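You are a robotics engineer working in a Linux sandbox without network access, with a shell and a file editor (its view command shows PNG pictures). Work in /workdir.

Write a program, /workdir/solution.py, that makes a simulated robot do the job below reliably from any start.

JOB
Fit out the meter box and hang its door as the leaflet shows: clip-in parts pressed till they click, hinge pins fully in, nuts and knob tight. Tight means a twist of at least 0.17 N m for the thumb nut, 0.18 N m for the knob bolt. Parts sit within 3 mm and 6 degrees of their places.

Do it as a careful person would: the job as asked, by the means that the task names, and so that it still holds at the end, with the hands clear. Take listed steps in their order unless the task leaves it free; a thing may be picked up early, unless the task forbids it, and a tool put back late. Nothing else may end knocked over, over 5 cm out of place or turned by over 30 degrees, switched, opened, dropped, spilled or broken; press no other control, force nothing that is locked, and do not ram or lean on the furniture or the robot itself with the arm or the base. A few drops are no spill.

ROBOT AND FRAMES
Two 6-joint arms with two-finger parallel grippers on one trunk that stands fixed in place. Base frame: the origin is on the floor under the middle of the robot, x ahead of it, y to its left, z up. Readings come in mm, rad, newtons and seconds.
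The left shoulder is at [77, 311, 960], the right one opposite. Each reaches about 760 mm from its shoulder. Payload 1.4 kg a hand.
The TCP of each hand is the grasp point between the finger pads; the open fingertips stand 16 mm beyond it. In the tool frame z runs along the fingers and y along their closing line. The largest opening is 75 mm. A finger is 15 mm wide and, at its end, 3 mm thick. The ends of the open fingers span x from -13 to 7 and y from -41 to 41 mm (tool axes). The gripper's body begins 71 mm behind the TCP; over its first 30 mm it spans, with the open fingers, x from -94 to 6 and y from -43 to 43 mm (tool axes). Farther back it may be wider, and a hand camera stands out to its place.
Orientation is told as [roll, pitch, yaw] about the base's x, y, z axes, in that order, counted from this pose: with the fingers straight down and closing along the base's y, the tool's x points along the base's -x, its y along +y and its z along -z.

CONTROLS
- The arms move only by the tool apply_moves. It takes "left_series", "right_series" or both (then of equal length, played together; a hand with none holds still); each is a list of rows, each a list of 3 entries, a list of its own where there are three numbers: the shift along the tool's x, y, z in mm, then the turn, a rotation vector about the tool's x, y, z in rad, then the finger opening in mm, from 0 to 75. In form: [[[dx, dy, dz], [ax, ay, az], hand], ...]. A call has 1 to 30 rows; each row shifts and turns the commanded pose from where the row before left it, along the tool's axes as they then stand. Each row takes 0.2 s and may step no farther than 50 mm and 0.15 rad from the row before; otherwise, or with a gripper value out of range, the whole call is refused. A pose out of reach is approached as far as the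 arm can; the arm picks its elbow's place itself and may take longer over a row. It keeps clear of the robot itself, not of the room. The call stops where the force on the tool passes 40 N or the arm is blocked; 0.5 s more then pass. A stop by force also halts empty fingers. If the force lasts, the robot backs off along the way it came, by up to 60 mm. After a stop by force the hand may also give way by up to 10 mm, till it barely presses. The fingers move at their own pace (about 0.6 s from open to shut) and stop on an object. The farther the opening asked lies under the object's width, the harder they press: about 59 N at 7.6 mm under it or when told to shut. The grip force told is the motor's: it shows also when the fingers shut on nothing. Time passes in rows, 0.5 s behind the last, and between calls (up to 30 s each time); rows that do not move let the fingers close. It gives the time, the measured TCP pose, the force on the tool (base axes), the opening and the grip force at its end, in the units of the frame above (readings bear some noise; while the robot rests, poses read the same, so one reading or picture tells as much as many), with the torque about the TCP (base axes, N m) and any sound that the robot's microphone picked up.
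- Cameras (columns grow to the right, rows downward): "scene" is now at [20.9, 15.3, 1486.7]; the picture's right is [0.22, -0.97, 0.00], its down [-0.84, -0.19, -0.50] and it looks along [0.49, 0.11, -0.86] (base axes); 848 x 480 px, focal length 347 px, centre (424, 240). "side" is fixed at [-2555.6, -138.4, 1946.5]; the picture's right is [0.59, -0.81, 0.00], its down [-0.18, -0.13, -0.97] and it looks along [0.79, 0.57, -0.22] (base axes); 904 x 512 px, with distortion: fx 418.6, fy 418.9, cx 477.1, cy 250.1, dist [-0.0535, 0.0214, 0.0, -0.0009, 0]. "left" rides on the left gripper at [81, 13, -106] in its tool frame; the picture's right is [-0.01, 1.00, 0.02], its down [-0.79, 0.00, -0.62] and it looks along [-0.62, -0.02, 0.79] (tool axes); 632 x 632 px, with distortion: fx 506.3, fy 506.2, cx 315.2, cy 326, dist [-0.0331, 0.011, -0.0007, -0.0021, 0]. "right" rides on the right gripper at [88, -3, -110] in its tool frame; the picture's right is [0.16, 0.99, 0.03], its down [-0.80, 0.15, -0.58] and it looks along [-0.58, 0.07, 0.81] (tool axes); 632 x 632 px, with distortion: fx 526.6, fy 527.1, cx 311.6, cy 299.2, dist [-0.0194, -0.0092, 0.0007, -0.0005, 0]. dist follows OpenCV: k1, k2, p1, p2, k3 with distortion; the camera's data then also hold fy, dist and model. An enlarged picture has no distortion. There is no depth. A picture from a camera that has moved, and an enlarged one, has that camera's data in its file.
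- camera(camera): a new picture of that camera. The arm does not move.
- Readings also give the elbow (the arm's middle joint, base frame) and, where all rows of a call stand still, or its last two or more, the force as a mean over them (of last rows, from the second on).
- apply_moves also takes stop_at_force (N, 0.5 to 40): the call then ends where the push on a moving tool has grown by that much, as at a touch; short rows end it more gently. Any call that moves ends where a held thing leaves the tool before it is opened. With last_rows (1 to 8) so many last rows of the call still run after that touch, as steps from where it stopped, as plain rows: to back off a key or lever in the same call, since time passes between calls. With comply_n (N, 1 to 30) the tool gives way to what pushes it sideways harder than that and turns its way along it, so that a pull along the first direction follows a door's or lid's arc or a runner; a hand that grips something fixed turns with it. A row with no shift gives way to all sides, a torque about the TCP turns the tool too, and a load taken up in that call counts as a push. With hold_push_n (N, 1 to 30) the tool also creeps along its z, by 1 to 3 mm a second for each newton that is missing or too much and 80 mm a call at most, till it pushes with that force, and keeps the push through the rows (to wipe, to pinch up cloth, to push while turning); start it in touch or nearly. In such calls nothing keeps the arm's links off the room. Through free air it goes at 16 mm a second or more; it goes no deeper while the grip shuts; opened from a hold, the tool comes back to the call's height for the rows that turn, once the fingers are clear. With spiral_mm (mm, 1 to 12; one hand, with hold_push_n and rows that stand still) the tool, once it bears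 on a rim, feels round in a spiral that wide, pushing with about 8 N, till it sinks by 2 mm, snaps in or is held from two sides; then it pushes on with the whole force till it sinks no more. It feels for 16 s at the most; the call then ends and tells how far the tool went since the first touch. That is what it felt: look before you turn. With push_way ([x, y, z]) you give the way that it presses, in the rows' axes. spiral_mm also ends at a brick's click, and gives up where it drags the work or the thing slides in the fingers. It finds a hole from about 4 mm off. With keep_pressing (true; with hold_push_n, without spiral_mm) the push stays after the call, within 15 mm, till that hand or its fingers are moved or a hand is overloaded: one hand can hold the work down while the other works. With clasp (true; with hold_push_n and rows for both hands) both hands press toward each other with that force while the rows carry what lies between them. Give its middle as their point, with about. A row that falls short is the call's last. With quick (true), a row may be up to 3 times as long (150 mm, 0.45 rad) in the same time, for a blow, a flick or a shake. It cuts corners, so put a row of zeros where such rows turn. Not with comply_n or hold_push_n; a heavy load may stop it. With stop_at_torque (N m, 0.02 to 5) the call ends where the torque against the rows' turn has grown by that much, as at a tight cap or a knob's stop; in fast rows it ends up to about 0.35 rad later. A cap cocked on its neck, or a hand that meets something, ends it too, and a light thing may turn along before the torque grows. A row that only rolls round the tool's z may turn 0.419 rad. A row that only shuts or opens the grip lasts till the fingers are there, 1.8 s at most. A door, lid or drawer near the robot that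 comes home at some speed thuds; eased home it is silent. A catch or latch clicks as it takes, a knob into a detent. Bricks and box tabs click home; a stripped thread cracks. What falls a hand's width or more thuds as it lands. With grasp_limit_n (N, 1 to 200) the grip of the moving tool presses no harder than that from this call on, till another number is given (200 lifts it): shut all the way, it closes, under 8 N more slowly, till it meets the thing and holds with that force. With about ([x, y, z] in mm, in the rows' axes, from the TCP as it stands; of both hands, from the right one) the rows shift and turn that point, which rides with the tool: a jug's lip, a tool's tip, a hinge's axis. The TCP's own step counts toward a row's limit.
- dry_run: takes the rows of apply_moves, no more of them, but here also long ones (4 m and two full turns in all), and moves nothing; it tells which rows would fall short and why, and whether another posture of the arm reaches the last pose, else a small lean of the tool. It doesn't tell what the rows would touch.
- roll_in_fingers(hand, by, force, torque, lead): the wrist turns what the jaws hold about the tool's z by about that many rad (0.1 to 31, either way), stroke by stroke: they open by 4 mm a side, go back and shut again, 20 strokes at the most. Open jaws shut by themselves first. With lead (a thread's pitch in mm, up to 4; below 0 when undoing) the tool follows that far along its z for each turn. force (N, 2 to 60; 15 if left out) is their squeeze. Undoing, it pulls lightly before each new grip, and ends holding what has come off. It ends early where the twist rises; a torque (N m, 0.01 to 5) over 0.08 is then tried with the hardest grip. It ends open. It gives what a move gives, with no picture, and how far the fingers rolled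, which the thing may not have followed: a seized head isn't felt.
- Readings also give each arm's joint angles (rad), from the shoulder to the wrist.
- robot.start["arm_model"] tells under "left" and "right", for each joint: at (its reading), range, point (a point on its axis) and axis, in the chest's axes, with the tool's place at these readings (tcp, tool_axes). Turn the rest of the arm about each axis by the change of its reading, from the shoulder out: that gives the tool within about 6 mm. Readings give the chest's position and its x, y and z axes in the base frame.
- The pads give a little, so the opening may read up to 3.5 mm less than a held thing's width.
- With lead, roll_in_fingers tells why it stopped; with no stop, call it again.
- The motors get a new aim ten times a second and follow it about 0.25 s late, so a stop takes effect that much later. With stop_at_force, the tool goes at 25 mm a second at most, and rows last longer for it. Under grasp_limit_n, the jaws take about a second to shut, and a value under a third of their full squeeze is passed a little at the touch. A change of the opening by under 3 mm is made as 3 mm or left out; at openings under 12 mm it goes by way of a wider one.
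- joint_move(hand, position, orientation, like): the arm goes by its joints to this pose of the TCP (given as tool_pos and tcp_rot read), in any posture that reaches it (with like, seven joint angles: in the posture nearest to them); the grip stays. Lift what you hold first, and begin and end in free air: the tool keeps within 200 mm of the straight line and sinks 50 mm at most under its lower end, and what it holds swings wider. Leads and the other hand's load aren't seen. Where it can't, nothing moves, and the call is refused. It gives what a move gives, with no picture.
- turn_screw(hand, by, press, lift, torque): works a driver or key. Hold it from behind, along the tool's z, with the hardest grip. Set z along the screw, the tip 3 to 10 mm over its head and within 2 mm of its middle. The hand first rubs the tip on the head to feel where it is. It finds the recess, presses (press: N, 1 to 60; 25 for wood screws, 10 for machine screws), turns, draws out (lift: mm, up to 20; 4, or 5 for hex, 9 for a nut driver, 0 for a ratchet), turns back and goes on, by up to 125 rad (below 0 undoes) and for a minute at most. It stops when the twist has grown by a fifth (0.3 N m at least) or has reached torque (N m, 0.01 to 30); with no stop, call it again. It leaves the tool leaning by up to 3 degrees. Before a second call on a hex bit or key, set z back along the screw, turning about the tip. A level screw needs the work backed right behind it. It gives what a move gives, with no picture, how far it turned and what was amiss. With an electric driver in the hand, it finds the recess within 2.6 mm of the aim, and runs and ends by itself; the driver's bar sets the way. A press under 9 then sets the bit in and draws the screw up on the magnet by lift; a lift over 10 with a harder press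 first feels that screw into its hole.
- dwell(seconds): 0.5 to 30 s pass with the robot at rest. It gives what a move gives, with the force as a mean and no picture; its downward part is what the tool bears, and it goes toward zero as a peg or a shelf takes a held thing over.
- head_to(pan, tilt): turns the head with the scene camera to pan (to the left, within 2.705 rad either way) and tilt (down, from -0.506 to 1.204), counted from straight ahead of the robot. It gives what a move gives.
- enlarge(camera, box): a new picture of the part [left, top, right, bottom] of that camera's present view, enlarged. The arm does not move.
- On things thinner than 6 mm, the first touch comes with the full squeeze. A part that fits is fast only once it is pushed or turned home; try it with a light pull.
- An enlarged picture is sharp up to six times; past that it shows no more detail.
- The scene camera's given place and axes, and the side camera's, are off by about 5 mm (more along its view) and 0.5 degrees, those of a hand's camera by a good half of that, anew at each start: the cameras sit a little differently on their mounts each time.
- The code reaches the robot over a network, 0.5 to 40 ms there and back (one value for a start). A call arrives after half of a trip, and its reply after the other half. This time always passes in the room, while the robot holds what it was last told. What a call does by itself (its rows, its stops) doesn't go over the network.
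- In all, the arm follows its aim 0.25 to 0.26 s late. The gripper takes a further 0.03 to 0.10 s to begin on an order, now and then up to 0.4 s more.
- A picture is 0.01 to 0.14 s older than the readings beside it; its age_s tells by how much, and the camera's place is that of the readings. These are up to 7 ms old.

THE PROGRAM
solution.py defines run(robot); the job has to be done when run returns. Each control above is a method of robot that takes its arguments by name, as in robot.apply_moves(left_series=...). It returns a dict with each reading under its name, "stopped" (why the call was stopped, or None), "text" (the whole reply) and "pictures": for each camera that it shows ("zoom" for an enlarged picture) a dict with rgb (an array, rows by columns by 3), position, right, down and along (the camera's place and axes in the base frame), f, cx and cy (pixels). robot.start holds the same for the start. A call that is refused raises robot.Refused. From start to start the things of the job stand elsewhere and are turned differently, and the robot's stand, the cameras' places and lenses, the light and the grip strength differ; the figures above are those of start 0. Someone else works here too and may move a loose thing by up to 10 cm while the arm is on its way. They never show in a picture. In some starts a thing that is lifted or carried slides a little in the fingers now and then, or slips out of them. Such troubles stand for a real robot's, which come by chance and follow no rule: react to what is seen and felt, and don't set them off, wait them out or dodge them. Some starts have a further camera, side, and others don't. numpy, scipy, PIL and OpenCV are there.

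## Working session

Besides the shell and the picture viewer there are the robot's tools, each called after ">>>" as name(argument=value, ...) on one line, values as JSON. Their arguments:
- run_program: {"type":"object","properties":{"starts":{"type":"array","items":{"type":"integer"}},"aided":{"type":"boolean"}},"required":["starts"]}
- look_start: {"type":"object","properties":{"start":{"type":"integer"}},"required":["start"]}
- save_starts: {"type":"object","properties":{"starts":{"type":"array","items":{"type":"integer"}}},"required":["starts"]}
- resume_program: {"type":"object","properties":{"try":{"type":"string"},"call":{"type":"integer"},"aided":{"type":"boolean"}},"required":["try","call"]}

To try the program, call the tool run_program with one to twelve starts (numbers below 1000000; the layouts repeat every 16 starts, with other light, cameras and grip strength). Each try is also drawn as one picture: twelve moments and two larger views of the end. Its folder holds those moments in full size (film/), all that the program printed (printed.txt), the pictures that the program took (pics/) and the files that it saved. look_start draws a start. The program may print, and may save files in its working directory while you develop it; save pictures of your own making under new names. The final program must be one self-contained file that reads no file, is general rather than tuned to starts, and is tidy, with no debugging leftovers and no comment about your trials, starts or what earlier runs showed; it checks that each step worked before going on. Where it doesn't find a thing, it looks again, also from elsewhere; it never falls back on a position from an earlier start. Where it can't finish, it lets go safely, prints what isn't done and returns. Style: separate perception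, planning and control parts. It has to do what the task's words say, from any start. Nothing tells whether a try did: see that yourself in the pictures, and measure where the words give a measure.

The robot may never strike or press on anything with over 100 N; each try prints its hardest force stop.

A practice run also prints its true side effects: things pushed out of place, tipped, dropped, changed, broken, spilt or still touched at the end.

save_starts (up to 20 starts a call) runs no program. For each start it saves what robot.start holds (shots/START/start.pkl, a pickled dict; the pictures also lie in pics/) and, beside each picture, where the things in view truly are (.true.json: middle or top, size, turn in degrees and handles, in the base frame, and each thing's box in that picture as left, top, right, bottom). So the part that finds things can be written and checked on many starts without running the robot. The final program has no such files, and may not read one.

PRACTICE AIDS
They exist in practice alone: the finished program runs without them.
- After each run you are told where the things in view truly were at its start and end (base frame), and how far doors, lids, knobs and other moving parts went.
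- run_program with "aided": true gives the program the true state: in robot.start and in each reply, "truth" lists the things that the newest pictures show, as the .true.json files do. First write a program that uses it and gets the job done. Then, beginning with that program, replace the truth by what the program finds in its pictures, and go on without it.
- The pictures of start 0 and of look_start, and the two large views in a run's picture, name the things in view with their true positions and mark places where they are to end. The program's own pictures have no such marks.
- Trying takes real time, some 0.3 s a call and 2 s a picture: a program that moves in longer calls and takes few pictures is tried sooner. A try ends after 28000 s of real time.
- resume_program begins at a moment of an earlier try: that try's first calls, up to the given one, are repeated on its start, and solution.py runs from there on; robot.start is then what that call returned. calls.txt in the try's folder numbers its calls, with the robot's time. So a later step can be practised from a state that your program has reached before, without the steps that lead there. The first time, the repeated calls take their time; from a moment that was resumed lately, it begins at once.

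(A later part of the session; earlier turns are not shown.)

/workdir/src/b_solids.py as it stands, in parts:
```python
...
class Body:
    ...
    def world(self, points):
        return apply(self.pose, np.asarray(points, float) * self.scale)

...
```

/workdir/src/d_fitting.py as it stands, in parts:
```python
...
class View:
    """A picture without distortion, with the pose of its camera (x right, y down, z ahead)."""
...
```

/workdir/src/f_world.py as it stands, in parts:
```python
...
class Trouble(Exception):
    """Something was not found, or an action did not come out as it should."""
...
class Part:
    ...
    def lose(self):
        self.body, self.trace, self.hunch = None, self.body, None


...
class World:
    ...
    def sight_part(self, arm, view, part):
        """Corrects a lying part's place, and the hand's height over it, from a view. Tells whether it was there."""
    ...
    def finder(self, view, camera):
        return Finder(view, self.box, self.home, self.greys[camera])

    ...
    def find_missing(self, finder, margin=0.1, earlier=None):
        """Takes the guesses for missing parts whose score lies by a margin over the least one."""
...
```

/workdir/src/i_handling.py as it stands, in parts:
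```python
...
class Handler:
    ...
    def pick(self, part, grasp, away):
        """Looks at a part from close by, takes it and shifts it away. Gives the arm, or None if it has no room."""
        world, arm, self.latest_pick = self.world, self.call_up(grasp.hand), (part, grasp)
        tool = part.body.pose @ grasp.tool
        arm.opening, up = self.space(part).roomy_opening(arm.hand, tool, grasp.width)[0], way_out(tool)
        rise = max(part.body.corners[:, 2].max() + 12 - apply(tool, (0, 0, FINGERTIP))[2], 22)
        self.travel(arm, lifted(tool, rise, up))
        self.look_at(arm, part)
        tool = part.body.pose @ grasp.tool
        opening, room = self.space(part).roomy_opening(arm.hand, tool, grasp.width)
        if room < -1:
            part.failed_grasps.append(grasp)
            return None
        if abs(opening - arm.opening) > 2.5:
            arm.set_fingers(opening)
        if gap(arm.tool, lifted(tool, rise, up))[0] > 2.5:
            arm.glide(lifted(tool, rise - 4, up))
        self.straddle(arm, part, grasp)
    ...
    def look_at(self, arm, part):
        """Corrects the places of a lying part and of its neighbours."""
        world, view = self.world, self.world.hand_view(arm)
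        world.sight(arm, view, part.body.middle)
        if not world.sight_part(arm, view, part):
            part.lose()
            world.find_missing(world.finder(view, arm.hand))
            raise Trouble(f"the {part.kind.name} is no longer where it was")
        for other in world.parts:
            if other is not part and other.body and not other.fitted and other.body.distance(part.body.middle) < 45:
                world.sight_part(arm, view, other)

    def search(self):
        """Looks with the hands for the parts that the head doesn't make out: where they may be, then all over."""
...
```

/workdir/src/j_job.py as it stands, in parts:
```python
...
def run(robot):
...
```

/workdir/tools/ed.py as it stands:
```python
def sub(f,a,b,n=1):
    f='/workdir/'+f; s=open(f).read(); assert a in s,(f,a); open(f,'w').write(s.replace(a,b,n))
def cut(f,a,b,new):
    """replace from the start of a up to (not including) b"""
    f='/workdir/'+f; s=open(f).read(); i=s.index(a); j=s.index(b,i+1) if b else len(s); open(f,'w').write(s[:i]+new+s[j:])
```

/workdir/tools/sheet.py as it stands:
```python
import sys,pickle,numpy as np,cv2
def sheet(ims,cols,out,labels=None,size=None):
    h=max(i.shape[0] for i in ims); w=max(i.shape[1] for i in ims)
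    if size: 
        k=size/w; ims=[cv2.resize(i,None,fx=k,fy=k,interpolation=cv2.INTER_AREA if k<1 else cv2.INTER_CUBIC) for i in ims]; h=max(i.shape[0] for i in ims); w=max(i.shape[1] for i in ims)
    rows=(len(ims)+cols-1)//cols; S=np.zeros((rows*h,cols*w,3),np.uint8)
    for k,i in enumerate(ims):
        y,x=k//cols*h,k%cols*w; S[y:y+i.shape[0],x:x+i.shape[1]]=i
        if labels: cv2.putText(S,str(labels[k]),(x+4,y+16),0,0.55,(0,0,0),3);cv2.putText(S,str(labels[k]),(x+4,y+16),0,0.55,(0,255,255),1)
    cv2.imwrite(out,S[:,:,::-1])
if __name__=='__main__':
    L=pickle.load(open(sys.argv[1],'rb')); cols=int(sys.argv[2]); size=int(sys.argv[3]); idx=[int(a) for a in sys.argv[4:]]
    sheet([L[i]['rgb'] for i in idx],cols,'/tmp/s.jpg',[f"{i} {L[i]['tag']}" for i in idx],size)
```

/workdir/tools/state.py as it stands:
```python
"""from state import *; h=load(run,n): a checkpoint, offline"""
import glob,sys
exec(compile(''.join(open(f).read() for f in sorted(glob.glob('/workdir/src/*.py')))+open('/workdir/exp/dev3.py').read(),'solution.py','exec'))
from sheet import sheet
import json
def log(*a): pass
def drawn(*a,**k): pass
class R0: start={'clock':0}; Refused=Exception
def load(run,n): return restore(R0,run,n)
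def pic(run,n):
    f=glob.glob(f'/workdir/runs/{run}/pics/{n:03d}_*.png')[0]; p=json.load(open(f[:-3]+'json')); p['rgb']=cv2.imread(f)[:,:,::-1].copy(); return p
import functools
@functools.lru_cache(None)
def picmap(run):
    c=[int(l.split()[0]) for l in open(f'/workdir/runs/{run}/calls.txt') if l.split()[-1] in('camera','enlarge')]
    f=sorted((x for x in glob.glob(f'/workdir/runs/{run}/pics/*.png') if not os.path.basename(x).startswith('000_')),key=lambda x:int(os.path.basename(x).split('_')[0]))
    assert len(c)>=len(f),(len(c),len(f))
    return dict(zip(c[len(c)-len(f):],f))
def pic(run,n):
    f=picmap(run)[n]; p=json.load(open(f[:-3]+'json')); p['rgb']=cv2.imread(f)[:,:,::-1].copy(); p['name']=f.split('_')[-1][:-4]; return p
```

```bash
cd /workdir/tools && export OMP_NUM_THREADS=1 && python3 - <<'E'
from ed import *
f='src/i_handling.py'
sub(f,'''        """Corrects the places of a lying part and of its neighbours."""''','''        """Corrects the places of a lying part and of its neighbours. Tells whether it lay where it was expected."""''')
sub(f,'''        if not world.sight_part(arm, view, part):
            part.lose()
            world.find_missing(world.finder(view, arm.hand))
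            raise Trouble(f"the {part.kind.name} is no longer where it was")
''','''        as_expected = world.sight_part(arm, view, part)
        if not as_expected:
            part.lose()
            world.find_missing(world.finder(view, arm.hand))
        if not part.body:
            raise Trouble(f"the {part.kind.name} is no longer where it was")
''')
sub(f,'''                world.sight_part(arm, view, other)
''','''                world.sight_part(arm, view, other)
        return as_expected
''')
sub(f,'''        self.look_at(arm, part)
        tool = part.body.pose @ grasp.tool
''','''        if not self.look_at(arm, part):
            return None
        tool = part.body.pose @ grasp.tool
''')
sub(f,"Gives the arm, or None if it has no room.","Gives the arm, or None if the grasp won't do.")
E
cd /workdir && mkdir -p bak/36 && cp src/*.py bak/36/ && ./mk.sh dev3.py; cat tools/l.sh tools/dbg2.py tools/tr.py
```

```text
#!/bin/bash
awk -v a=$2 -v b=$3 '{n=substr($1,2)+0; if(n>=a&&n<=b) print}' /workdir/runs/$1/log.txt | grep -v "${4:-XXXX}" | sed 's/ [0-9]*s\]/]/; s/  */ /g; s/\[ /[/g' | cut -c1-${W:-130}
import sys,glob,cv2,os
from sheet import sheet
# dbg2.py COLS SIZE RUN:n,n,n ...
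cols,size=int(sys.argv[1]),int(sys.argv[2]); F=[]
for a in sys.argv[3:]:
    run,ns=a.split(':')
    for n in ns.split(','): F+=sorted(glob.glob(f'/workdir/runs/{run}/dbg/{int(n):04d}*.jpg'))[:1]
ims=[cv2.imread(f)[:,:,::-1] for f in F]; ims=[cv2.resize(i,None,fx=size/i.shape[1],fy=size/i.shape[1],interpolation=cv2.INTER_AREA) for i in ims]
sheet(ims,cols,'/tmp/s.jpg',[os.path.basename(f)[:-4] for f in F])
"""tr.py RUN name lo hi: truth changes"""
import pickle,sys
f=open(f'/workdir/runs/{sys.argv[1]}/truth.pkl','rb'); last=None
try:
    while 1:
        n,t=pickle.load(f)
        if int(sys.argv[3])<=n<=int(sys.argv[4]):
            c=[([round(v) for v in x['centre']],round(x['yaw']),round(x['tilt'])) for x in t if sys.argv[2] in x['name']]
            if c and c!=last: print(n,c); last=c
except EOFError: pass
```

>>> run_program(starts=[19,20,22,23], aided=true)

```text
start 19: the program ran to its end; ended at 2626 s after 1570 calls; force stops 0; side effects: none; picture: runs/042_start19/film.png
truly, at the start (base frame, mm): fuse board middle [699.0, -147.0, 755.0], turned 90.0 degrees; case door middle [702.0, 416.0, 766.0], turned 93.0 degrees; hinge pin middle [522.0, 494.0, 767.0], turned 89.0 degrees; hinge pin middle [567.0, 491.0, 767.0], turned 89.0 degrees; cable grommet middle [527.0, 287.0, 754.0], turned -99.0 degrees; cable grommet middle [452.0, 200.0, 740.0], turned 154.0 degrees; earth grommet middle [438.0, -44.0, 740.0], turned 29.0 degrees; thumb nut middle [496.0, 27.0, 754.0], turned 89.0 degrees; fuse carrier middle [482.0, 161.0, 753.0], turned -74.0 degrees; fuse carrier middle [454.0, -253.0, 753.0], turned 74.0 degrees; fuse carrier middle [484.0, -189.0, 753.0], turned -87.0 degrees; neutral link middle [508.0, -124.0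, 755.0], turned 18.0 degrees; main switch middle [587.0, -238.0, 765.0], turned -84.0 degrees; electric meter middle [572.0, -51.0, 762.0], turned -81.0 degrees; terminal cover middle [462.0, -139.0, 754.0], turned 159.0 degrees; sight window middle [512.0, 351.0, 752.0], turned -127.0 degrees
truly, at the end (base frame, mm): case door middle [653.0, 106.0, 822.0], turned -92.0 degrees; hinge pin middle [750.0, -13.0, 816.0], turned 179.0 degrees; hinge pin middle [758.0, 217.0, 816.0], turned 39.0 degrees; electric meter middle [677.0, 132.0, 785.0], turned -93.0 degrees; sight window middle [692.0, 132.0, 819.0], turned -93.0 degrees; knob bolt middle [570.0, 109.0, 819.0], turned 163.0 degrees
[1148 1937s] TROUBLE stopped in row 6 (left hand): the held thing left the tool; the commanded pose is now the measured o
All parts are fitted.
[1570 2626s] home off [20. -6.] 1.5 3827s real 133s cpu

start 20: the program ran to its end; ended at 2234 s after 1365 calls; force stops 0; side effects: meter knob is still touched; meter parts board is still touched; meter parts board was pushed out of place; picture: runs/042_start20/film.png
truly, at the start (base frame, mm): fuse board middle [739.0, -382.0, 770.0], turned 104.0 degrees; case door middle [664.0, 287.0, 781.0], turned 91.0 degrees; hinge pin middle [477.0, 349.0, 782.0], turned 92.0 degrees; hinge pin middle [524.0, 348.0, 782.0], turned 92.0 degrees; cable grommet middle [432.0, 11.0, 756.0], turned -21.0 degrees; cable grommet middle [423.0, 179.0, 758.0], turned -88.0 degrees; earth grommet middle [518.0, 141.0, 769.0], turned 36.0 degrees; thumb nut middle [502.0, -41.0, 769.0], turned -164.0 degrees; thumb nut middle [474.0, 33.0, 769.0], turned 72.0 degrees; fuse carrier middle [429.0, -430.0, 763.0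], turned 179.0 degrees; fuse carrier middle [461.0, -369.0, 776.0], turned -90.0 degrees; fuse carrier middle [626.0, -404.0, 768.0], turned 65.0 degrees; neutral link middle [494.0, -308.0, 770.0], turned 90.0 degrees; main switch middle [494.0, -431.0, 770.0], turned 144.0 degrees; electric meter middle [575.0, -267.0, 777.0], turned 16.0 degrees; terminal cover middle [598.0, -352.0, 769.0], turned -139.0 degrees
truly, at the end (base frame, mm): fuse board middle [513.0, -18.0, 790.0], turned -87.0 degrees; case door middle [492.0, -17.0, 840.0], turned -87.0 degrees; hinge pin middle [603.0, -132.0, 833.0], turned -8.0 degrees; fuse carrier middle [540.0, -47.0, 804.0], turned 93.0 degrees; main switch middle [534.0, 71.0, 803.0], turned -88.0 degrees; electric meter middle [514.0, 11.0, 801.0], turned -87.0 degrees; sight window middle [348.0, 211.0, 767.0], turned 4.0 degrees; knob bolt middle [448.0, -242.0, 802.0], turned 90.0 degrees; meter case middle [494.0, -18.0, 805.0], turned -87.0 degrees; meter parts board middle [468.0, -19.0, 766.0], turned -87.0 degrees
[887 1609s] TROUBLE the main switch does not click
[1080 1869s] TROUBLE the hinge pin does not enter its seat
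[1166 1962s] TROUBLE the hinge pin does not enter its seat
[1329 2170s] TROUBLE the knob bolt does not enter its seat
[1333 2185s] TROUBLE a pose is out of reach
[1335 2188s] TROUBLE a pose is out of reach
[1337 2192s] TROUBLE a pose is out of reach
[1339 2195s] TROUBLE a pose is out of reach
[1341 2199s] TROUBLE left hand out of reach, approached as far as the arm can: row 7 (row 7: the arm would meet the robot
[1344 2203s] TROUBLE left hand out of reach, approached as far as the arm can: row 5 (row 5: the arm would meet the robot
[1348 2207s] TROUBLE a pose is out of reach
[1348 2207s] TROUBLE a pose is out of reach
Stopped because a pose is out of reach. Not done: knob bolt, sight window.
[1350 2210s] TROUBLE a pose is out of reach
[1352 2214s] TROUBLE a pose is out of reach
[1354 2217s] TROUBLE a pose is out of reach
[1356 2220s] TROUBLE left hand out of reach, approached as far as the arm can: row 6 (row 6: the arm would meet the robot
[1359 2224s] TROUBLE a pose is out of reach
[1361 2228s] TROUBLE a pose is out of reach
[1363 2231s] TROUBLE a pose is out of reach
[1365 2234s] TROUBLE a pose is out of reach
[1365 2234s] TROUBLE a pose is out of reach
The board is not back in its place: a pose is out of reach.

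start 22: the program ran to its end; ended at 2947 s after 1702 calls; force stops 0; side effects: none; picture: runs/042_start22/film.png
truly, at the start (base frame, mm): fuse board middle [781.0, -334.0, 770.0], turned 148.0 degrees; case door middle [680.0, 341.0, 781.0], turned 82.0 degrees; hinge pin middle [501.0, 402.0, 782.0], turned 93.0 degrees; hinge pin middle [546.0, 402.0, 782.0], turned 93.0 degrees; cable grommet middle [451.0, 69.0, 755.0], turned 175.0 degrees; cable grommet middle [541.0, 214.0, 769.0], turned 115.0 degrees; earth grommet middle [490.0, 220.0, 769.0], turned -126.0 degrees; thumb nut middle [464.0, -130.0, 757.0], turned -89.0 degrees; fuse carrier middle [498.0, -391.0, 763.0], turned -90.0 degrees; fuse carrier middle [480.0, -317.0, 768.0], turned 172.0 degrees; fuse carrier middle [487.0, -240.0, 768.0], turned 71.0 degrees; neutral link middle [535.0, -356.0, 770.0], turned -80.0 degrees; main switch middle [624.0, -339.0, 770.0], turned 2.0 degrees; electric meter middle [516.0, -181.0, 777.0], turned -101.0 degrees; terminal cover middle [549.0, -289.0, 769.0], turned 39.0 degrees; sight window middle [497.0, 159.0, 768.0], turned -174.0 degrees
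truly, at the end (base frame, mm): case door middle [667.0, 48.0, 837.0], turned -89.0 degrees; hinge pin middle [769.0, -64.0, 830.0], turned 0.0 degrees; hinge pin middle [764.0, 162.0, 830.0], turned 178.0 degrees; electric meter middle [689.0, 75.0, 800.0], turned -88.0 degrees; sight window middle [704.0, 75.0, 833.0], turned -89.0 degrees; knob bolt middle [585.0, 45.0, 833.0], turned -53.0 degrees
[69 170s] NO ROOM fuse carrier
[71 172s] NO ROOM fuse carrier
[73 174s] NO ROOM fuse carrier
[75 180s] NO ROOM fuse carrier
[77 185s] NO ROOM fuse carrier
[79 188s] NO ROOM fuse carrier
[81 190s] NO ROOM fuse carrier
[81 190s] TROUBLE no grasp takes the fuse carrier to its place
[97 209s] NO ROOM fuse carrier
[97 209s] TROUBLE there is no free way
[993 1762s] TROUBLE the fuse carrier does not enter its seat
[1397 2394s] TROUBLE the hinge pin does not enter its seat
All parts are fitted.
[1702 2947s] home off [1. 4.] 0.7 4429s real 169s cpu

start 23: the program ran to its end; ended at 2733 s after 1634 calls; force stops 0; side effects: none; picture: runs/042_start23/film.png
truly, at the start (base frame, mm): fuse board middle [627.0, -325.0, 758.0], turned 88.0 degrees; case door middle [648.0, 264.0, 769.0], turned 86.0 degrees; hinge pin middle [459.0, 351.0, 769.0], turned 89.0 degrees; hinge pin middle [504.0, 348.0, 769.0], turned 89.0 degrees; cable grommet middle [372.0, -140.0, 743.0], turned -104.0 degrees; cable grommet middle [414.0, -117.0, 757.0], turned -53.0 degrees; earth grommet middle [472.0, 174.0, 757.0], turned -38.0 degrees; thumb nut middle [448.0, -71.0, 756.0], turned -175.0 degrees; thumb nut middle [396.0, 48.0, 742.0], turned -10.0 degrees; fuse carrier middle [434.0, -454.0, 747.0], turned -42.0 degrees; fuse carrier middle [401.0,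 -272.0, 755.0], turned 14.0 degrees; fuse carrier middle [486.0, -315.0, 755.0], turned 168.0 degrees; neutral link middle [439.0, -335.0, 758.0], turned 159.0 degrees; main switch middle [460.0, -393.0, 757.0], turned 4.0 degrees; electric meter middle [504.0, -218.0, 765.0], turned -168.0 degrees; terminal cover middle [369.0, -403.0, 752.0], turned -2.0 degrees
truly, at the end (base frame, mm): case door middle [588.0, -13.0, 824.0], turned -96.0 degrees; hinge pin middle [673.0, -137.0, 818.0], turned -9.0 degrees; hinge pin middle [698.0, 88.0, 818.0], turned 173.0 degrees; electric meter middle [612.0, 10.0, 787.0], turned -97.0 degrees; sight window middle [628.0, 10.0, 821.0], turned 84.0 degrees; knob bolt middle [505.0, -5.0, 821.0], turned -82.0 degrees
[1008 1823s] TROUBLE the hinge pin has slipped in the fingers
[1096 1919s] TROUBLE the hinge pin does not enter its seat
[1179 2011s] TROUBLE the hinge pin does not enter its seat
[1343 2223s] TROUBLE the hinge pin stands out of its seat
All parts are fitted.
[1634 2733s] home off [-2. -7.] -2.3 4085s real 155s cpu
```

```bash
cd /workdir/tools && W=150 ./l.sh 042_start20 1235 1345 'sight\|load' | head -90
```

```text
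[1236] jig 0.64 n388 [-0.1 -0.2 0. ] [0. 0. -0.] [489.68 -20.14 770.89 -1.53 0.98]
[1239] part hinge pin 0.45 n92 [-0.3 1.8 -0.5] [0. -0.6 0.5]
[1240] home [-0. -0.5 -0. ]
[1241] part hinge pin 0.40 n74 [0.5 0. -0. ] [-0. 0.3 0.2]
[1244] pick hinge pin right 10.6 reads 9.3 lean 45 grip 54.7 tip [-0.6 0.3 51.5] plan [0. 0. 51.]
[1247] off [0.4 -0.3 22.6] [-0.6 -0.2 0.1] lean 47
[1249] off [18.6 0.1 1.2] [0.3 -0.3 0.3] lean 47
[1251] off [48.9 -4.7 -6.7] [-1.1 0.1 0.4] lean 47
[1253] off [42.5 -2.3 -2.2] [-0.9 0. -0. ] lean 47
[1253] misfit [42.5 3.2]
[1255] off [50.8 -2.6 -2.4] [-0.1 -0.2 0.4] lean 47
[1257] off [42.6 -1.5 -2.8] [-0.4 -0.2 -0.6] lean 47
[1257] misfit [42.6 3.2]
[1259] off [47.6 -2.9 -4.6] [-0.6 -0.4 0.3] lean 47
[1261] off [23.4 -1.4 1.8] [0.5 1. 1.4] lean 48
[1261] misfit [23.6 2.3]
[1262] push 6 [0.8 1.9 0.1] [2.0, -7.1, -1.1]
[1263] off [-2.2 -0.4 0.9] [0.2 1.1 0.6] lean 48
[1263] misfit [-2.1 0.9]
[1268] depth hinge pin True 0.58 n45 [0.3 0.2 -1. ] [0.1 0.7 -0.1]
[1268] CHECKPOINT hinge pin 3057s real 126s cpu
[1272] jig 0.63 n396 [-0.3 1.2 0. ] [0. 0. 0.2] [489.36 -19. 770.89 -1.53 0.98]
[1274] part knob bolt 0.73 n120 [-0.7 -0.5 -0.5] [0.4 0.5 -0.4]
[1275] home [-0.1 -0.7 -1.2]
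[1276] part knob bolt 0.60 n120 [-0.4 -0.2 -0. ] [-0.9 1.3 -0.5]
[1279] pick knob bolt left 28.3 reads 28.2 lean 14 grip 55.1 tip [2.7 0.2 17. ] plan [1.7 -0. 19.1]
[1281] off [-3.5 0.3 14.4] [-0.3 0.3 0.2] lean 13
[1283] off [-1.1 -0.3 16.1] [-0.1 0.3 -0.1] lean 13
[1285] off [-0.6 0.7 9.2] [0.3 0.9 0.2] lean 13
[1285] misfit [9.4 0.9]
[1287] off [-2.1 -0. 15.5] [-0.4 -0.3 0.2] lean 14
[1289] off [-0.7 -0.3 9.1] [0.3 1. 0. ] lean 13
[1289] misfit [9.4 0.7]
[1291] off [-1.5 -2.1 16.4] [-0.5 -0.2 0.1] lean 14
[1293] off [0.1 -2.4 9.2] [0.2 0.7 -0.2] lean 13
[1293] misfit [9.4 2.4]
[1295] off [0.1 -1.3 16.8] [-0.2 -0.2 -0. ] lean 14
[1297] off [-0.7 0.4 9.1] [0. 0.6 0.2] lean 14
[1297] misfit [9.2 0.8]
[1299] off [-0.5 -1.4 14.5] [-0.5 -0.2 -0.1] lean 14
[1301] off [-0.9 0.3 9.2] [0.4 0.6 0.1] lean 13
[1301] misfit [9.4 1. ]
[1303] off [0.6 0.4 17.7] [-0.1 -0.1 0. ] lean 14
[1305] off [-0.4 0.5 9.1] [0.1 0.8 -0. ] lean 13
[1305] misfit [9.3 0.6]
[1307] off [-1.2 -1.2 15.5] [-0.3 -0.1 -0. ] lean 14
[1309] off [-0.2 -1. 9. ] [0. 0.5 0.1] lean 13
[1309] misfit [9.1 1. ]
[1311] off [-0.9 -0.5 20.1] [-0.2 -0.4 0. ] lean 14
[1313] off [-0.1 0.8 8.9] [0.5 0.7 -0.1] lean 13
[1313] misfit [9.1 0.8]
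[1315] off [0.9 0.3 19. ] [-0.3 -0.2 0.1] lean 14
[1317] off [-0.3 0.4 9. ] [0.2 0.6 -0.3] lean 13
[1317] misfit [9.2 0.5]
[1319] off [-0.9 -0.2 22.3] [-0. -0.5 -0. ] lean 14
[1321] off [-0.3 0.4 9. ] [0.2 0.5 -0.2] lean 14
[1321] misfit [9.1 0.5]
[1323] off [-0.9 -0.6 18.5] [-0.3 -0. -0. ] lean 14
[1325] off [-0.2 -1.2 8.9] [0.1 0.6 -0.3] lean 13
[1325] misfit [9.1 1.2]
[1327] off [-1.7 -0.4 17.2] [-0.7 -0.4 0.2] lean 14
[1329] off [-0.1 0.7 8.9] [0.5 0.6 -0.2] lean 14
[1329] misfit [9.1 0.7]
[1329] TROUBLE the knob bolt does not enter its seat
[1329] _run_code:88 <module>:75 run:2724 run:2643 persist:2438 carry_out:2478 fit:2507 start_thread:2568 <genexpr>:2568 offers:2538 
[1333] TROUBLE a pose is out of reach
[1333] _run_code:88 <module>:75 run:2724 run:2643 persist:2437 recover:2448 get_clear:2306 set_aside:2316 lower:2235 line:2038 waypoint:2033 
[1335] TROUBLE a pose is out of reach
[1335] _run_code:88 <module>:75 run:2724 run:2643 persist:2437 recover:2448 get_clear:2306 set_aside:2316 lower:2235 line:2038 waypoint:2033 
[1337] TROUBLE a pose is out of reach
[1337] _run_code:88 <module>:75 run:2724 run:2643 persist:2437 recover:2448 get_clear:2306 set_aside:2316 lower:2235 line:2038 waypoint:2033 
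[1339] TROUBLE a pose is out of reach
[1339] _run_code:88 <module>:75 run:2724 run:2643 persist:2437 recover:2448 get_clear:2306 set_aside:2316 lower:2235 line:2038 waypoint:2033 
[1341] TROUBLE left hand out of reach, approached as far as the arm can: row 7 (row 7: the arm would meet the robot
[1341] 's body; short by 6.0 mm and 0.017 rad) _run_code:88 <module>:75 run:2724 run:2643 persist:2437 recover:2448 get_clear:2306 set_aside:2315 trav
[1344] TROUBLE left hand out of reach, approached as far as the arm can: row 5 (row 5: the arm would meet the robot
[1344] 's body; short by 11.0 mm and 0.017 rad) _run_code:88 <module>:75 run:2724 run:2643 persist:2437 recover:2448 get_clear:2306 set_aside:2315 tra
```

View /workdir/runs/042_start20/film.png

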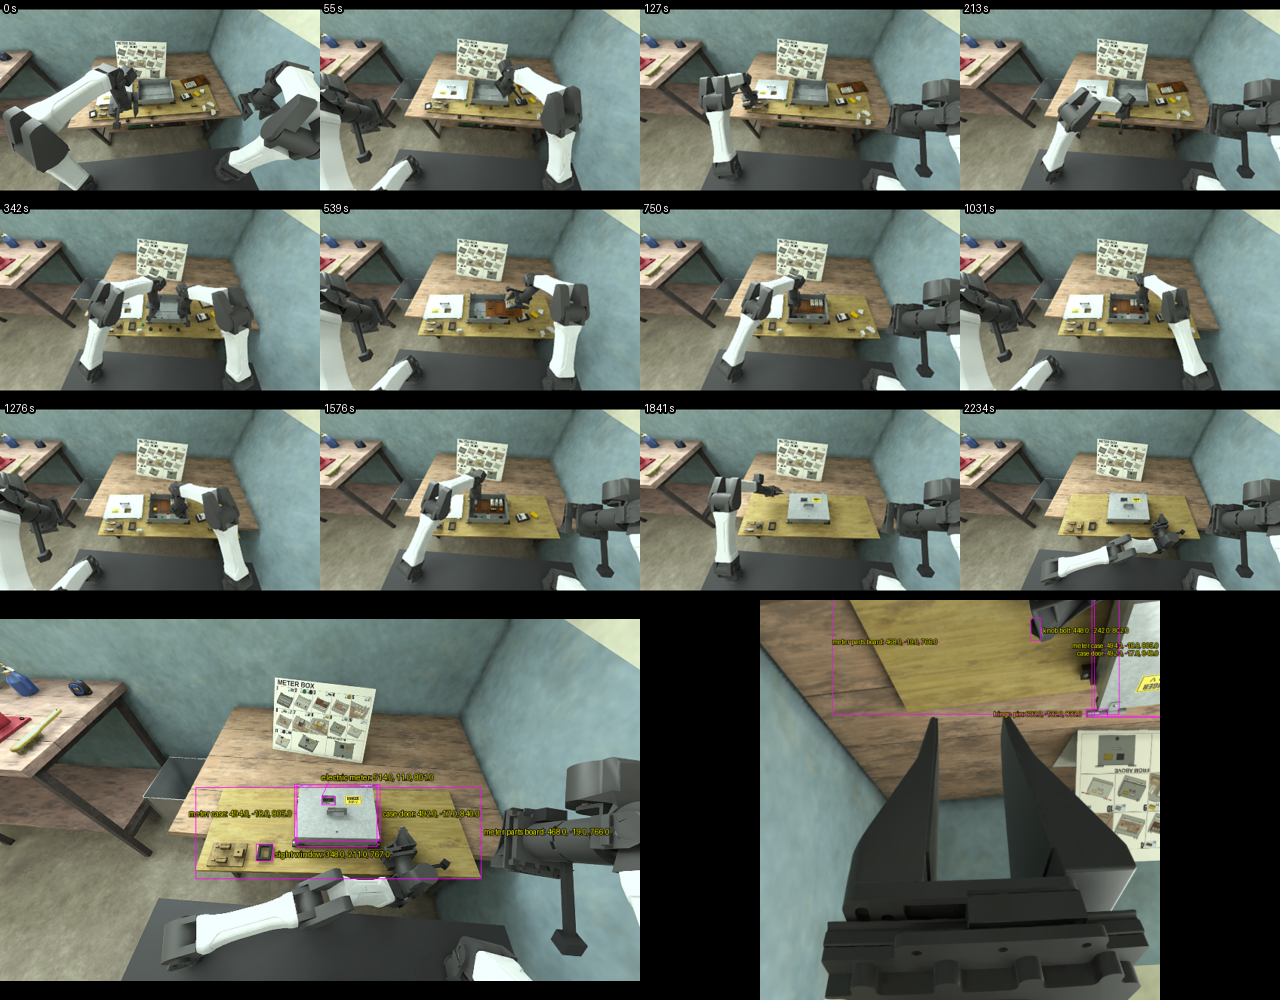

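```bash
cd /workdir/tools && cat > rel.py <<'E'
"""rel.py RUN name lo hi: true place of a thing in the case's frame"""
import pickle,sys,numpy as np,math
def recs(run):
    f=open(f'/workdir/runs/{run}/truth.pkl','rb')
    try:
        while 1: yield pickle.load(f)
    except EOFError: pass
def rel(t,c):
    a=math.radians(c['yaw']); R=np.array([[math.cos(a),-math.sin(a),0],[math.sin(a),math.cos(a),0],[0,0,1]])
    return ((np.array(t['centre'])-c['centre'])@R).round(1).tolist(),round((t['yaw']-c['yaw']+180)%360-180,1),round(t['tilt'],1)
if __name__=='__main__':
  case=None; last=None
  for n,t in recs(sys.argv[1]):
    for x in t:
        if x['name']=='meter case': case=x; cn=n
    if case and int(sys.argv[3])<=n<=int(sys.argv[4]):
        c=[rel(x,case) for x in t if any(k in x['name'] for k in sys.argv[2].split(','))]
        if c and c!=last: print(n,f'({cn})',c); last=c
E
python3 - <<'E'
from rel import *
for n,t in recs('042_start20'):
    if n==1285: print([ (x['name'],x['centre'],x['yaw']) for x in t]); print(t[0])
E
python3 rel.py 042_start20 knob,door 1281 1300
```

```text
[('fuse board', [513.0, -18.0, 790.0], -87.0), ('case door', [492.0, -18.0, 840.0], -87.0), ('hinge pin', [603.0, -132.0, 833.0], -7.0), ('hinge pin', [590.0, 107.0, 833.0], 180.0), ('cable grommet', [417.0, 65.0, 777.0], -46.0), ('cable grommet', [426.0, -108.0, 777.0], 22.0), ('earth grommet', [419.0, 20.0, 777.0], -8.0), ('thumb nut', [482.0, -109.0, 792.0], 75.0), ('thumb nut', [473.0, 71.0, 792.0], -23.0), ('fuse carrier', [540.0, -47.0, 804.0], 93.0), ('fuse carrier', [543.0, -110.0, 804.0], -87.0), ('fuse carrier', [541.0, -78.0, 804.0], -87.0), ('neutral link', [478.0, -56.0, 794.0], 92.0), ('main switch', [534.0, 71.0, 803.0], -88.0), ('electric meter', [514.0, 11.0, 801.0], -87.0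), ('terminal cover', [484.0, 9.0, 799.0], -87.0)]
{'name': 'fuse board', 'centre': [513.0, -18.0, 790.0], 'size': [235.0, 121.0, 19.0], 'yaw': -87.0, 'tilt': 0, 'foot_top_z': [780.0, 799.0]}
```

```bash
cd /workdir/tools && for r in 042_start19 042_start22 042_start23 039_start18 037_start1; do echo $r; awk '/pick knob/{f=1} /CHECKPOINT knob/{f=0} f' ../runs/$r/log.txt | grep -B1 misfit | grep off | tail -8| sed 's/ [0-9]*s\]/]/; s/  */ /g; s/\[ /[/g'; done; python3 dbg2.py 3 520 042_start20:1281,1283,1297
```

```text
042_start19
[1338] off [-0.1 0.5 7.1] [-0.1 0.8 -0.3] lean 0
042_start22
[1469] off [1.1 0.8 6.5] [0.2 0.5 -0.8] lean 0
042_start23
[1402] off [-0.5 0.6 6.5] [0.1 0.9 -0.2] lean 2
039_start18
[1185] off [0.3 0.1 5.9] [-0.1 0.7 -0.3] lean 1
037_start1
[1081] off [-25.1 -1.2 2.9] [0.9 -0.4 -0.8] lean 47
[1083] off [0.1 -1.5 4.3] [0.6 -4.2 -1.6] lean 46
[1128] off [40.3 -4.8 -0.8] [-1. 1.2 1.4] lean 33
[1132] off [40.5 -3.4 -1.7] [-0.9 0.7 1.4] lean 33
[1136] off [40.2 0.6 -4.4] [-0.5 -1.8 -1.1] lean 33
[1140] off [14.7 -1. 2.9] [0.8 2.3 2.2] lean 34
[1142] off [-0.7 0.4 1.6] [-0.1 1.3 0.2] lean 33
[1164] off [0.1 0.9 6.3] [0.9 1.1 -0.1] lean 1
```

View /tmp/s.jpg

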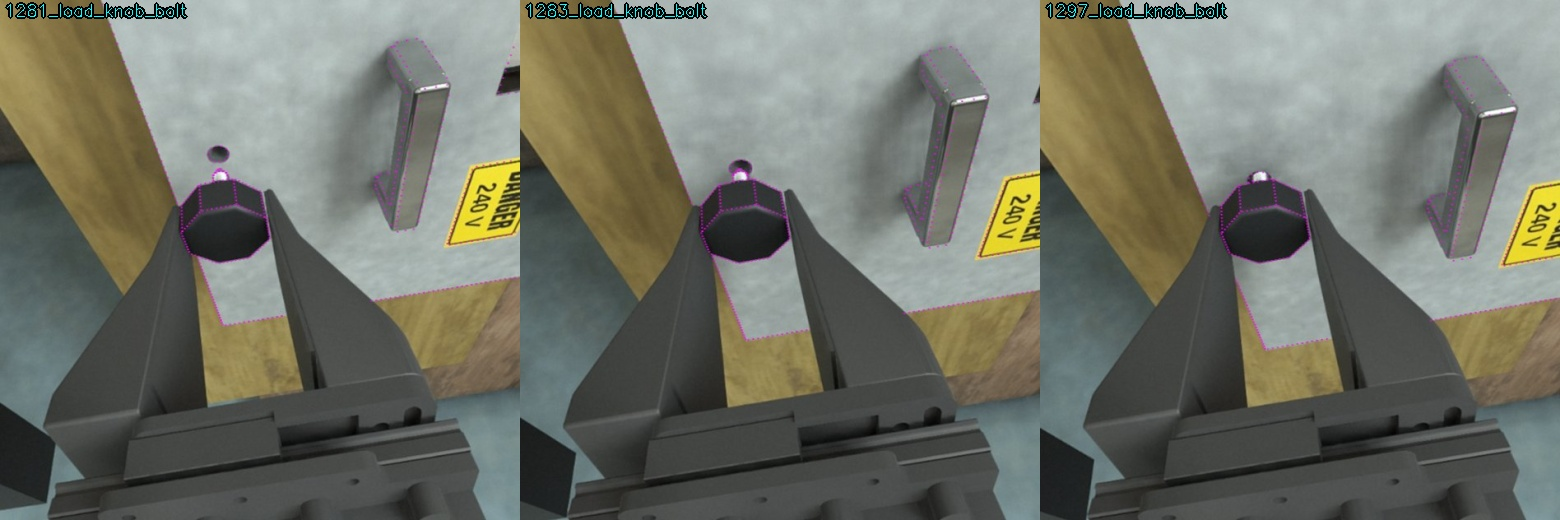

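```bash
cd /workdir/tools && cat > zoom.py <<'E'
"""zoom.py COLS RUN:n,n@x,y,r ... : crops of raw pictures"""
from state import *
ims=[];L=[]
for a in sys.argv[2:]:
    a,w=a.split('@'); x,y,r=map(int,w.split(',')); run,ns=a.split(':')
    for n in ns.split(','):
        im=View(pic(run,int(n))).rgb[max(y-r,0):y+r,max(x-r,0):x+r]; ims.append(cv2.resize(im,(380,380),interpolation=cv2.INTER_CUBIC)); L.append(run[-2:]+' '+n)
sheet(ims,int(sys.argv[1]),'/tmp/s.jpg',L)
E
python3 zoom.py 4 042_start20:1293,1297,1329@275,235,50 042_start23:1402@280,270,110; ./l.sh 042_start20 1279 1297 'off\|misfit'
```

```text
[1279] load 0.52 n142 [0.2 -0.9 0.3] [-0.7 -0.2 0.1] w 28.2
[1279] pick knob bolt left 28.3 reads 28.2 lean 14 grip 55.1 tip [2.7 0.2 17. ] plan [1.7 -0. 19.1]
[1281] sight 0.60 n98 [-0.4 0.3 1.5] [0.1 0.1 -0.1]
[1281] load 0.54 n142 [-0. -0. -0.] [-0.1 0.1 0. ] w 28.2
[1283] sight 0.59 n90 [0. -0.4 -0. ] [0.1 -0.2 -0. ]
[1283] load 0.57 n142 [-0. -0. -0.] [-0.1 0.1 0.1] w 28.2
[1285] sight 0.56 n88 [-0.1 -0. 0.4] [0. -0.1 -0. ]
[1285] load 0.62 n121 [0. 0. -0.] [0.6 0. 0.1] w 28.2
[1287] sight 0.60 n90 [0.1 0.5 -0.4] [0.1 -0. 0. ]
[1287] load 0.61 n142 [0. -0.1 0. ] [-0.5 -0. 0. ] w 28.2
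[1289] sight 0.56 n88 [-0.1 -0.6 0.5] [-0. -0.1 -0.1]
[1289] load 0.63 n121 [-0. 0. -0.] [0.6 0. -0. ] w 28.2
[1291] sight 0.59 n92 [-0.7 -0.1 -0.4] [0.1 0. -0. ]
[1291] load 0.58 n142 [0. -0.1 0. ] [-0.5 0. 0. ] w 28.2
[1293] sight 0.59 n89 [-0.3 -0.9 0.5] [-0. -0.1 -0.1]
[1293] load 0.61 n121 [-0. 0. -0.] [0.4 0. 0. ] w 28.2
[1295] sight 0.62 n100 [0.3 1. -0.2] [0.1 -0.1 0.1]
[1295] load 0.57 n142 [0. -0.1 0. ] [-0.4 -0.1 -0. ] w 28.2
[1297] sight 0.59 n88 [0.6 -0.6 0.3] [0. -0.1 -0. ]
[1297] load 0.59 n121 [-0. -0. 0.] [0.5 0.2 0.2] w 28.2
```

View /tmp/s.jpg

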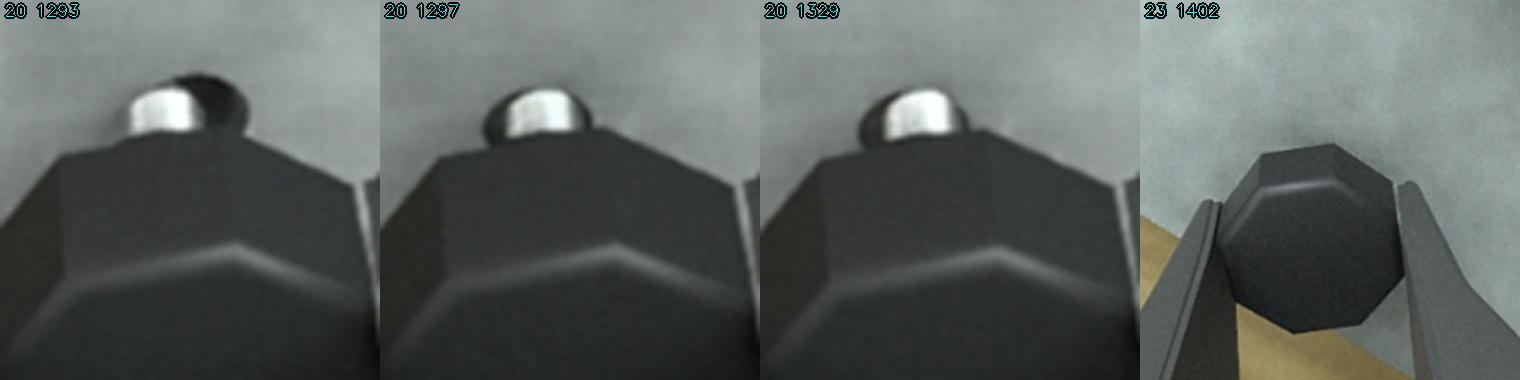

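```bash
cd /workdir/tools && cat > pecks.sh <<'E'
#!/bin/bash
# pecks.sh RUN lo hi
./l.sh $1 $2 $3 'sight\|load\|part\|home\|jig\|push' | grep -B1 'misfit\|TROUBLE\|pick' | grep -v 'misfit\|^--' | sed 's/ off / /; s/lean //' | tr '\n' ' '; echo; echo
E
chmod +x pecks.sh; ./pecks.sh 042_start20 1025 1230; ./pecks.sh 042_start22 1340 1460; ./pecks.sh 042_start23 995 1395;  ./pecks.sh 042_start22 925 1030
```

```text
[1030] pick hinge pin left 10.6 reads 9.3 38 grip 55.2 tip [-1.8 0.1 50.7] plan [0. -0. 51.] [1036] [-41.7 0.2 -0.8] [-0.1 0.5 0.4] 44 [1040] [-41.5 -1.3 -3.2] [-0.4 -0.2 -0.2] 44 [1044] [-25.8 -2.6 3.7] [0.5 -1.4 -1.8] 45 [1048] [-41.8 2.3 -0.3] [0. 0.5 0.8] 45 [1052] [-41.6 -0.5 -2.3] [-0. 0.1 0.4] 45 [1056] [-41.6 -1.5 -2.8] [-0.5 -0. 0.1] 45 [1060] [-41.7 0.5 -1.8] [-0.3 -0.2 0.4] 45 [1064] [-27.3 -3.7 5.5] [0.7 -2.5 -2. ] 47 [1068] [-41.7 -0.6 -2.5] [-0.3 0.5 0.5] 45 [1072] [-41.7 -1.5 -3.2] [-0.5 -0.9 -0.6] 46 [1076] [-41.6 -1.8 -0.4] [-0.2 -0.9 -0.4] 46 [1080] [-41.6 -0.6 -2.4] [-0.3 -0.3 0.1] 46 [1080] TROUBLE the hinge pin does not enter its seat [1107] survey missing [] [1116] pick hinge pin left 10.6 reads 9.3 30 grip 55.2 tip [-0.9 0.2 51.6] plan [0. 0. 51.] [1122] [-42.3 0.7 -2.6] [-0.4 -0. 1. ] 29 [1126] [-42.5 0.6 2.2] [-0.1 -2.2 -0.1] 29 [1130] [-42.5 0.1 -4.9] [-0.6 1.2 1. ] 28 [1134] [-42.4 0.2 -2.4] [-0.3 0.7 0.3] 28 [1138] [-42.5 0.4 2. ] [-0.1 -2. -0.3] 30 [1142] [-42.2 -0.2 -2.5] [-0.4 -0.1 0.8] 29 [1146] [-42.4 -0. 1.6] [-0.5 -2.6 0.7] 30 [1150] [-42.2 0.9 1.7] [-0.1 -1.3 0.1] 28 [1154] [-42.4 -1.2 -2.1] [-0.7 0.4 0.6] 28 [1158] [-42.6 1.4 1.9] [0. -0.3 0.4] 29 [1162] [-10.5 -2.4 4.9] [1.4 -3.4 -2.7] 36 [1166] [-43. 0.3 -1.4] [-0.9 -0.3 0.4] 32 [1166] TROUBLE the hinge pin does not enter its seat [1193] survey missing [] [1201] pick hinge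 pin left 10.6 reads 9.3 23 grip 55.4 tip [-0.4 -0. 51.4] plan [-0. 0. 51.] [1207] [-29.3 -0.3 0.3] [0.5 1.5 -0.1] 28 [1209] [0.2 -0.2 0.5] [0. -0.8 -0.3] 29 [1214] CHECKPOINT hinge pin 2938s real 120s cpu [1225] pick hinge pin left 10.6 reads 9.0 5 grip 55.1 tip [0.3 -0. 51.8] plan [0. 0. 51.] 

[1345] pick hinge pin right 10.1 reads 8.6 45 grip 53.0 tip [-0.5 -0.2 48.3] plan [-0. -0. 48.5] [1353] [41.5 -1. -2.8] [-0.7 0.1 -0.7] 47 [1357] [41.3 -0.4 -3.4] [-0.5 -0.8 -0.7] 46 [1361] [40.8 3.1 -0.5] [0.2 -0.4 -0.9] 47 [1365] [40.6 -1.4 -3.6] [-0.8 0.1 -0.4] 47 [1369] [40.2 0.2 -3. ] [-0.4 -0.1 -0.5] 47 [1373] [40.1 2. 1. ] [-0.4 0.6 -0.9] 47 [1377] [40.8 -1.4 -4.7] [-1.1 0.2 -0.6] 47 [1381] [40.8 -1. -3.3] [-0.8 -0.4 -0.4] 46 [1385] [17.3 -2. 3.8] [1.3 1.4 1.9] 49 [1389] [38.3 -0.3 -4.7] [-0.8 -0.4 -0.6] 44 [1393] [11.7 -1.5 3.6] [1.5 2.2 2.4] 42 [1397] [6.9 -1.4 3.5] [1.8 3.2 3.2] 44 [1397] TROUBLE the hinge pin does not enter its seat [1421] survey missing [] [1428] pick hinge pin right 10.1 reads 8.6 38 grip 53.2 tip [-0. -0.4 49.4] plan [0. 0. 48.5] [1436] [38.4 -0.8 -3.6] [-0.3 -0.1 0. ] 40 [1440] [38.4 -0.4 -2.9] [-0.6 -0.3 -0.6] 39 [1444] [18.7 -1.1 1.5] [0.8 1.4 1.6] 41 [1446] [-2.9 -0.2 0.7] [-0.3 1. 0.3] 41 

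[996] [-19.5 -5.8 3.9] [-0. -1.7 -2.4] 47 [1000] [-16.8 -6.1 4. ] [0.2 -1.9 -1.6] 47 [1004] [-21.1 -3.9 -0.4] [0.4 1.2 -0.6] 47 [1006] [-47.4 -1.2 -1. ] [-0.3 -0. -0. ] 48 [1008] TROUBLE the hinge pin has slipped in the fingers [1032] survey missing [] [1046] pick hinge pin left 10.1 reads 8.6 30 grip 59.0 tip [0.7 -0.1 49.2] plan [0. 0. 48.4] [1052] [-40. -1.7 -1.7] [-0.4 -0.1 0.2] 33 [1056] [-40. -2.7 -2.3] [-0.5 -0.1 0.1] 33 [1060] [-19.5 -1.9 3.6] [0.9 -1.1 -1.3] 34 [1064] [-40.1 1.8 -2.5] [0.1 0.7 0.6] 34 [1068] [-21.3 -1.7 4.3] [0.5 -0.5 -0.8] 36 [1072] [-40. -2.5 -3.8] [-0.8 -1.5 -0.4] 37 [1076] [-40.1 0.9 -1. ] [0. 0.8 0.7] 37 [1080] [-40.2 -2.8 -2.3] [-0.5 -0.1 0.2] 38 [1084] [-13.7 -6.2 0.8] [-0.6 -3.5 -1.9] 40 [1088] [-40.1 2.6 -1.4] [0.4 1.5 0.8] 39 [1092] [-40.2 1. -4.4] [-0.4 -0.2 0.6] 41 [1096] [-40. 0. 2.3] [0.1 -1.6 -0. ] 40 [1096] TROUBLE the hinge pin does not enter its seat [1120] survey missing [] [1129] pick hinge pin left 10.1 reads 8.4 38 grip 58.6 tip [-0.1 0. 48.7] plan [0. 0. 48.4] [1135] [-40.1 -0.8 -0.7] [-0.6 0.1 0.5] 38 [1139] [-40.3 -0.2 -0.8] [-0.1 0.6 0.9] 36 [1143] [-40.1 0.4 -5.5] [-0.7 2. 2. ] 36 [1147] [-21.1 -5.4 -1.5] [-0.3 -0.9 -1.2] 37 [1151] [-40.2 1.5 -7.3] [-0.6 2.2 1.9] 36 [1155] [-40.4 2.1 -3.1] [-0.1 2.4 2.4] 36 [1159] [-13.6 -3.1 -2.9] [0.4 -1.9 -2. ] 41 [1163] [-39.6 -1.3 1.8] [-0.3 -0.7 -0. ] 37 [1167] [-39.7 0.2 -2.5] [-0.1 0.9 0.8] 35 [1171] [-10. -4.2 -1.6] [0.2 -2.4 -2.4] 41 [1175] [-40.1 0.3 -2.1] [-0.2 1.8 1.7] 37 [1179] [-10.3 -2.3 6.8] [1.3 -3.8 -2.8] 38 [1179] TROUBLE the hinge pin does not enter its seat [1203] survey missing [] [1214] pick hinge pin left 10.1 reads 8.4 31 grip 59.2 tip [-0.2 0. 47.5] plan [0. -0. 48.4] [1220] [-40.4 -0.2 1.6] [-0.4 -2.7 0.4] 32 [1224] [-40.7 -0.7 -2.5] [-0.8 0.4 0.9] 30 [1228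] [-40.5 -0.3 -1.2] [-0.6 0. 0.6] 31 [1232] [-40.4 1.4 -3.1] [-0.6 0.2 1.1] 31 [1236] [-40.5 -1.2 -1.8] [-0.9 0.9 0.6] 30 [1240] [-40.1 1. 1.5] [-0.1 -2.6 0.3] 31 [1244] [-15.1 -1.5 4.1] [0.6 -2.5 -2.2] 32 [1248] [-39.7 0.8 1.5] [-0.2 -2.3 0.4] 30 [1252] [-39.9 -0.4 -3.9] [-0.4 1.3 0.8] 28 [1256] [-40.2 1.8 -2.4] [-0.5 2.6 0.9] 29 [1260] [-40.5 -1.3 -5.4] [-1. 0.5 0.8] 32 [1264] [-26.6 0. 3.3] [0.2 0.2 0.6] 34 [1266] [0.2 -0.2 1.3] [-0.1 -1.1 -0.3] 35 [1271] CHECKPOINT hinge pin 3113s real 130s cpu [1284] pick hinge pin left 10.1 reads 8.4 13 grip 58.9 tip [0. -0.4 48.5] plan [0. 0. 48.4] [1286] [-0.7 -1.9 26.7] [-1.5 -0.1 -0.4] 5 [1305] pick hinge pin right 10.1 reads 8.6 52 grip 59.4 tip [0.2 -0.3 47.4] plan [0. 0. 48.4] [1314] [35.7 -1.5 -1. ] [-0.7 0.1 -0.3] 52 [1318] [35.5 -1.7 0.3] [-0.3 0.1 -0.1] 51 [1322] [34.9 -2.6 -0.5] [-0.6 0.5 -0.2] 52 [1326] [34.5 -2.5 -0.9] [-0.6 0.1 -0.3] 51 [1330] [32.2 -4.6 -3.3] [-0.9 0.3 0.2] 51 [1334] [19.3 -0.7 3.1] [1.1 1.6 1.5] 53 [1336] [1.8 0.7 1.9] [0.4 1.2 -0.1] 53 [1338] [0.9 0.6 1.5] [-0. 1. -0.2] 52 [1343] depth hinge pin True 0.48 n52 [0.3 -5.9 -0.4] [1. 10.8 -0.1] [1343] TROUBLE the hinge pin stands out of its seat [1362] survey missing [] [1370] pick hinge pin right 10.1 reads 8.6 30 grip 59.5 tip [-0.8 0.2 48.6] plan [0. 0. 48.4] [1376] [26.7 0.8 2.6] [0.6 0.4 -0.1] 28 [1378] [-0.7 1.2 2.4] [-0.1 1.5 -0.4] 30 

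[933] pick fuse carrier right 10.2 reads 9.4 35 grip 52.9 tip [-0.6 0.5 20.9] plan [0. 0. 22.3] [939] [0.8 -3.6 5.7] [-0.4 -0.4 0.2] 37 [943] [1.4 1.3 7.8] [1.3 -0.9 0. ] 39 [947] [-0.6 0.3 7.9] [1.3 0.8 1. ] 37 [952] [-0.7 0. 8.5] [-0.4 -0.8 -0.3] 37 [956] [0.9 -3.8 5. ] [-0.7 -0.8 0.9] 37 [960] [0.5 0.7 8.6] [-0.9 -0.2 0.5] 38 [965] [0.3 1.1 7.5] [2.3 -0.8 -0.2] 40 [969] [1.5 0.1 7.9] [0.9 -0.6 0.2] 38 [973] [0.8 -3.7 5. ] [-0.4 -0.6 0.6] 37 [977] [0.8 -3.8 5.7] [1. -1. 0.6] 38 [981] [0.9 -3.6 4.8] [-0.9 -0.6 0.7] 36 [985] [0.9 -3.6 3.8] [-0.9 -0.3 0.6] 36 [989] [0.9 -3.7 3.9] [0.9 -1.2 0.5] 38 [993] [0.9 -3.6 3.9] [-0.6 -0.4 0.5] 36 [993] TROUBLE the fuse carrier does not enter its seat [1017] survey missing [] [1029] pick fuse carrier right 10.2 reads 9.4 29 grip 52.9 tip [0.2 0.3 22.3] plan [0. 0. 22.3] 
```

```bash
cd /workdir/tools && python3 dbg2.py 3 520 042_start23:996,1147,1159,1179,1330 042_start22:985
```

```text
(no output)
```

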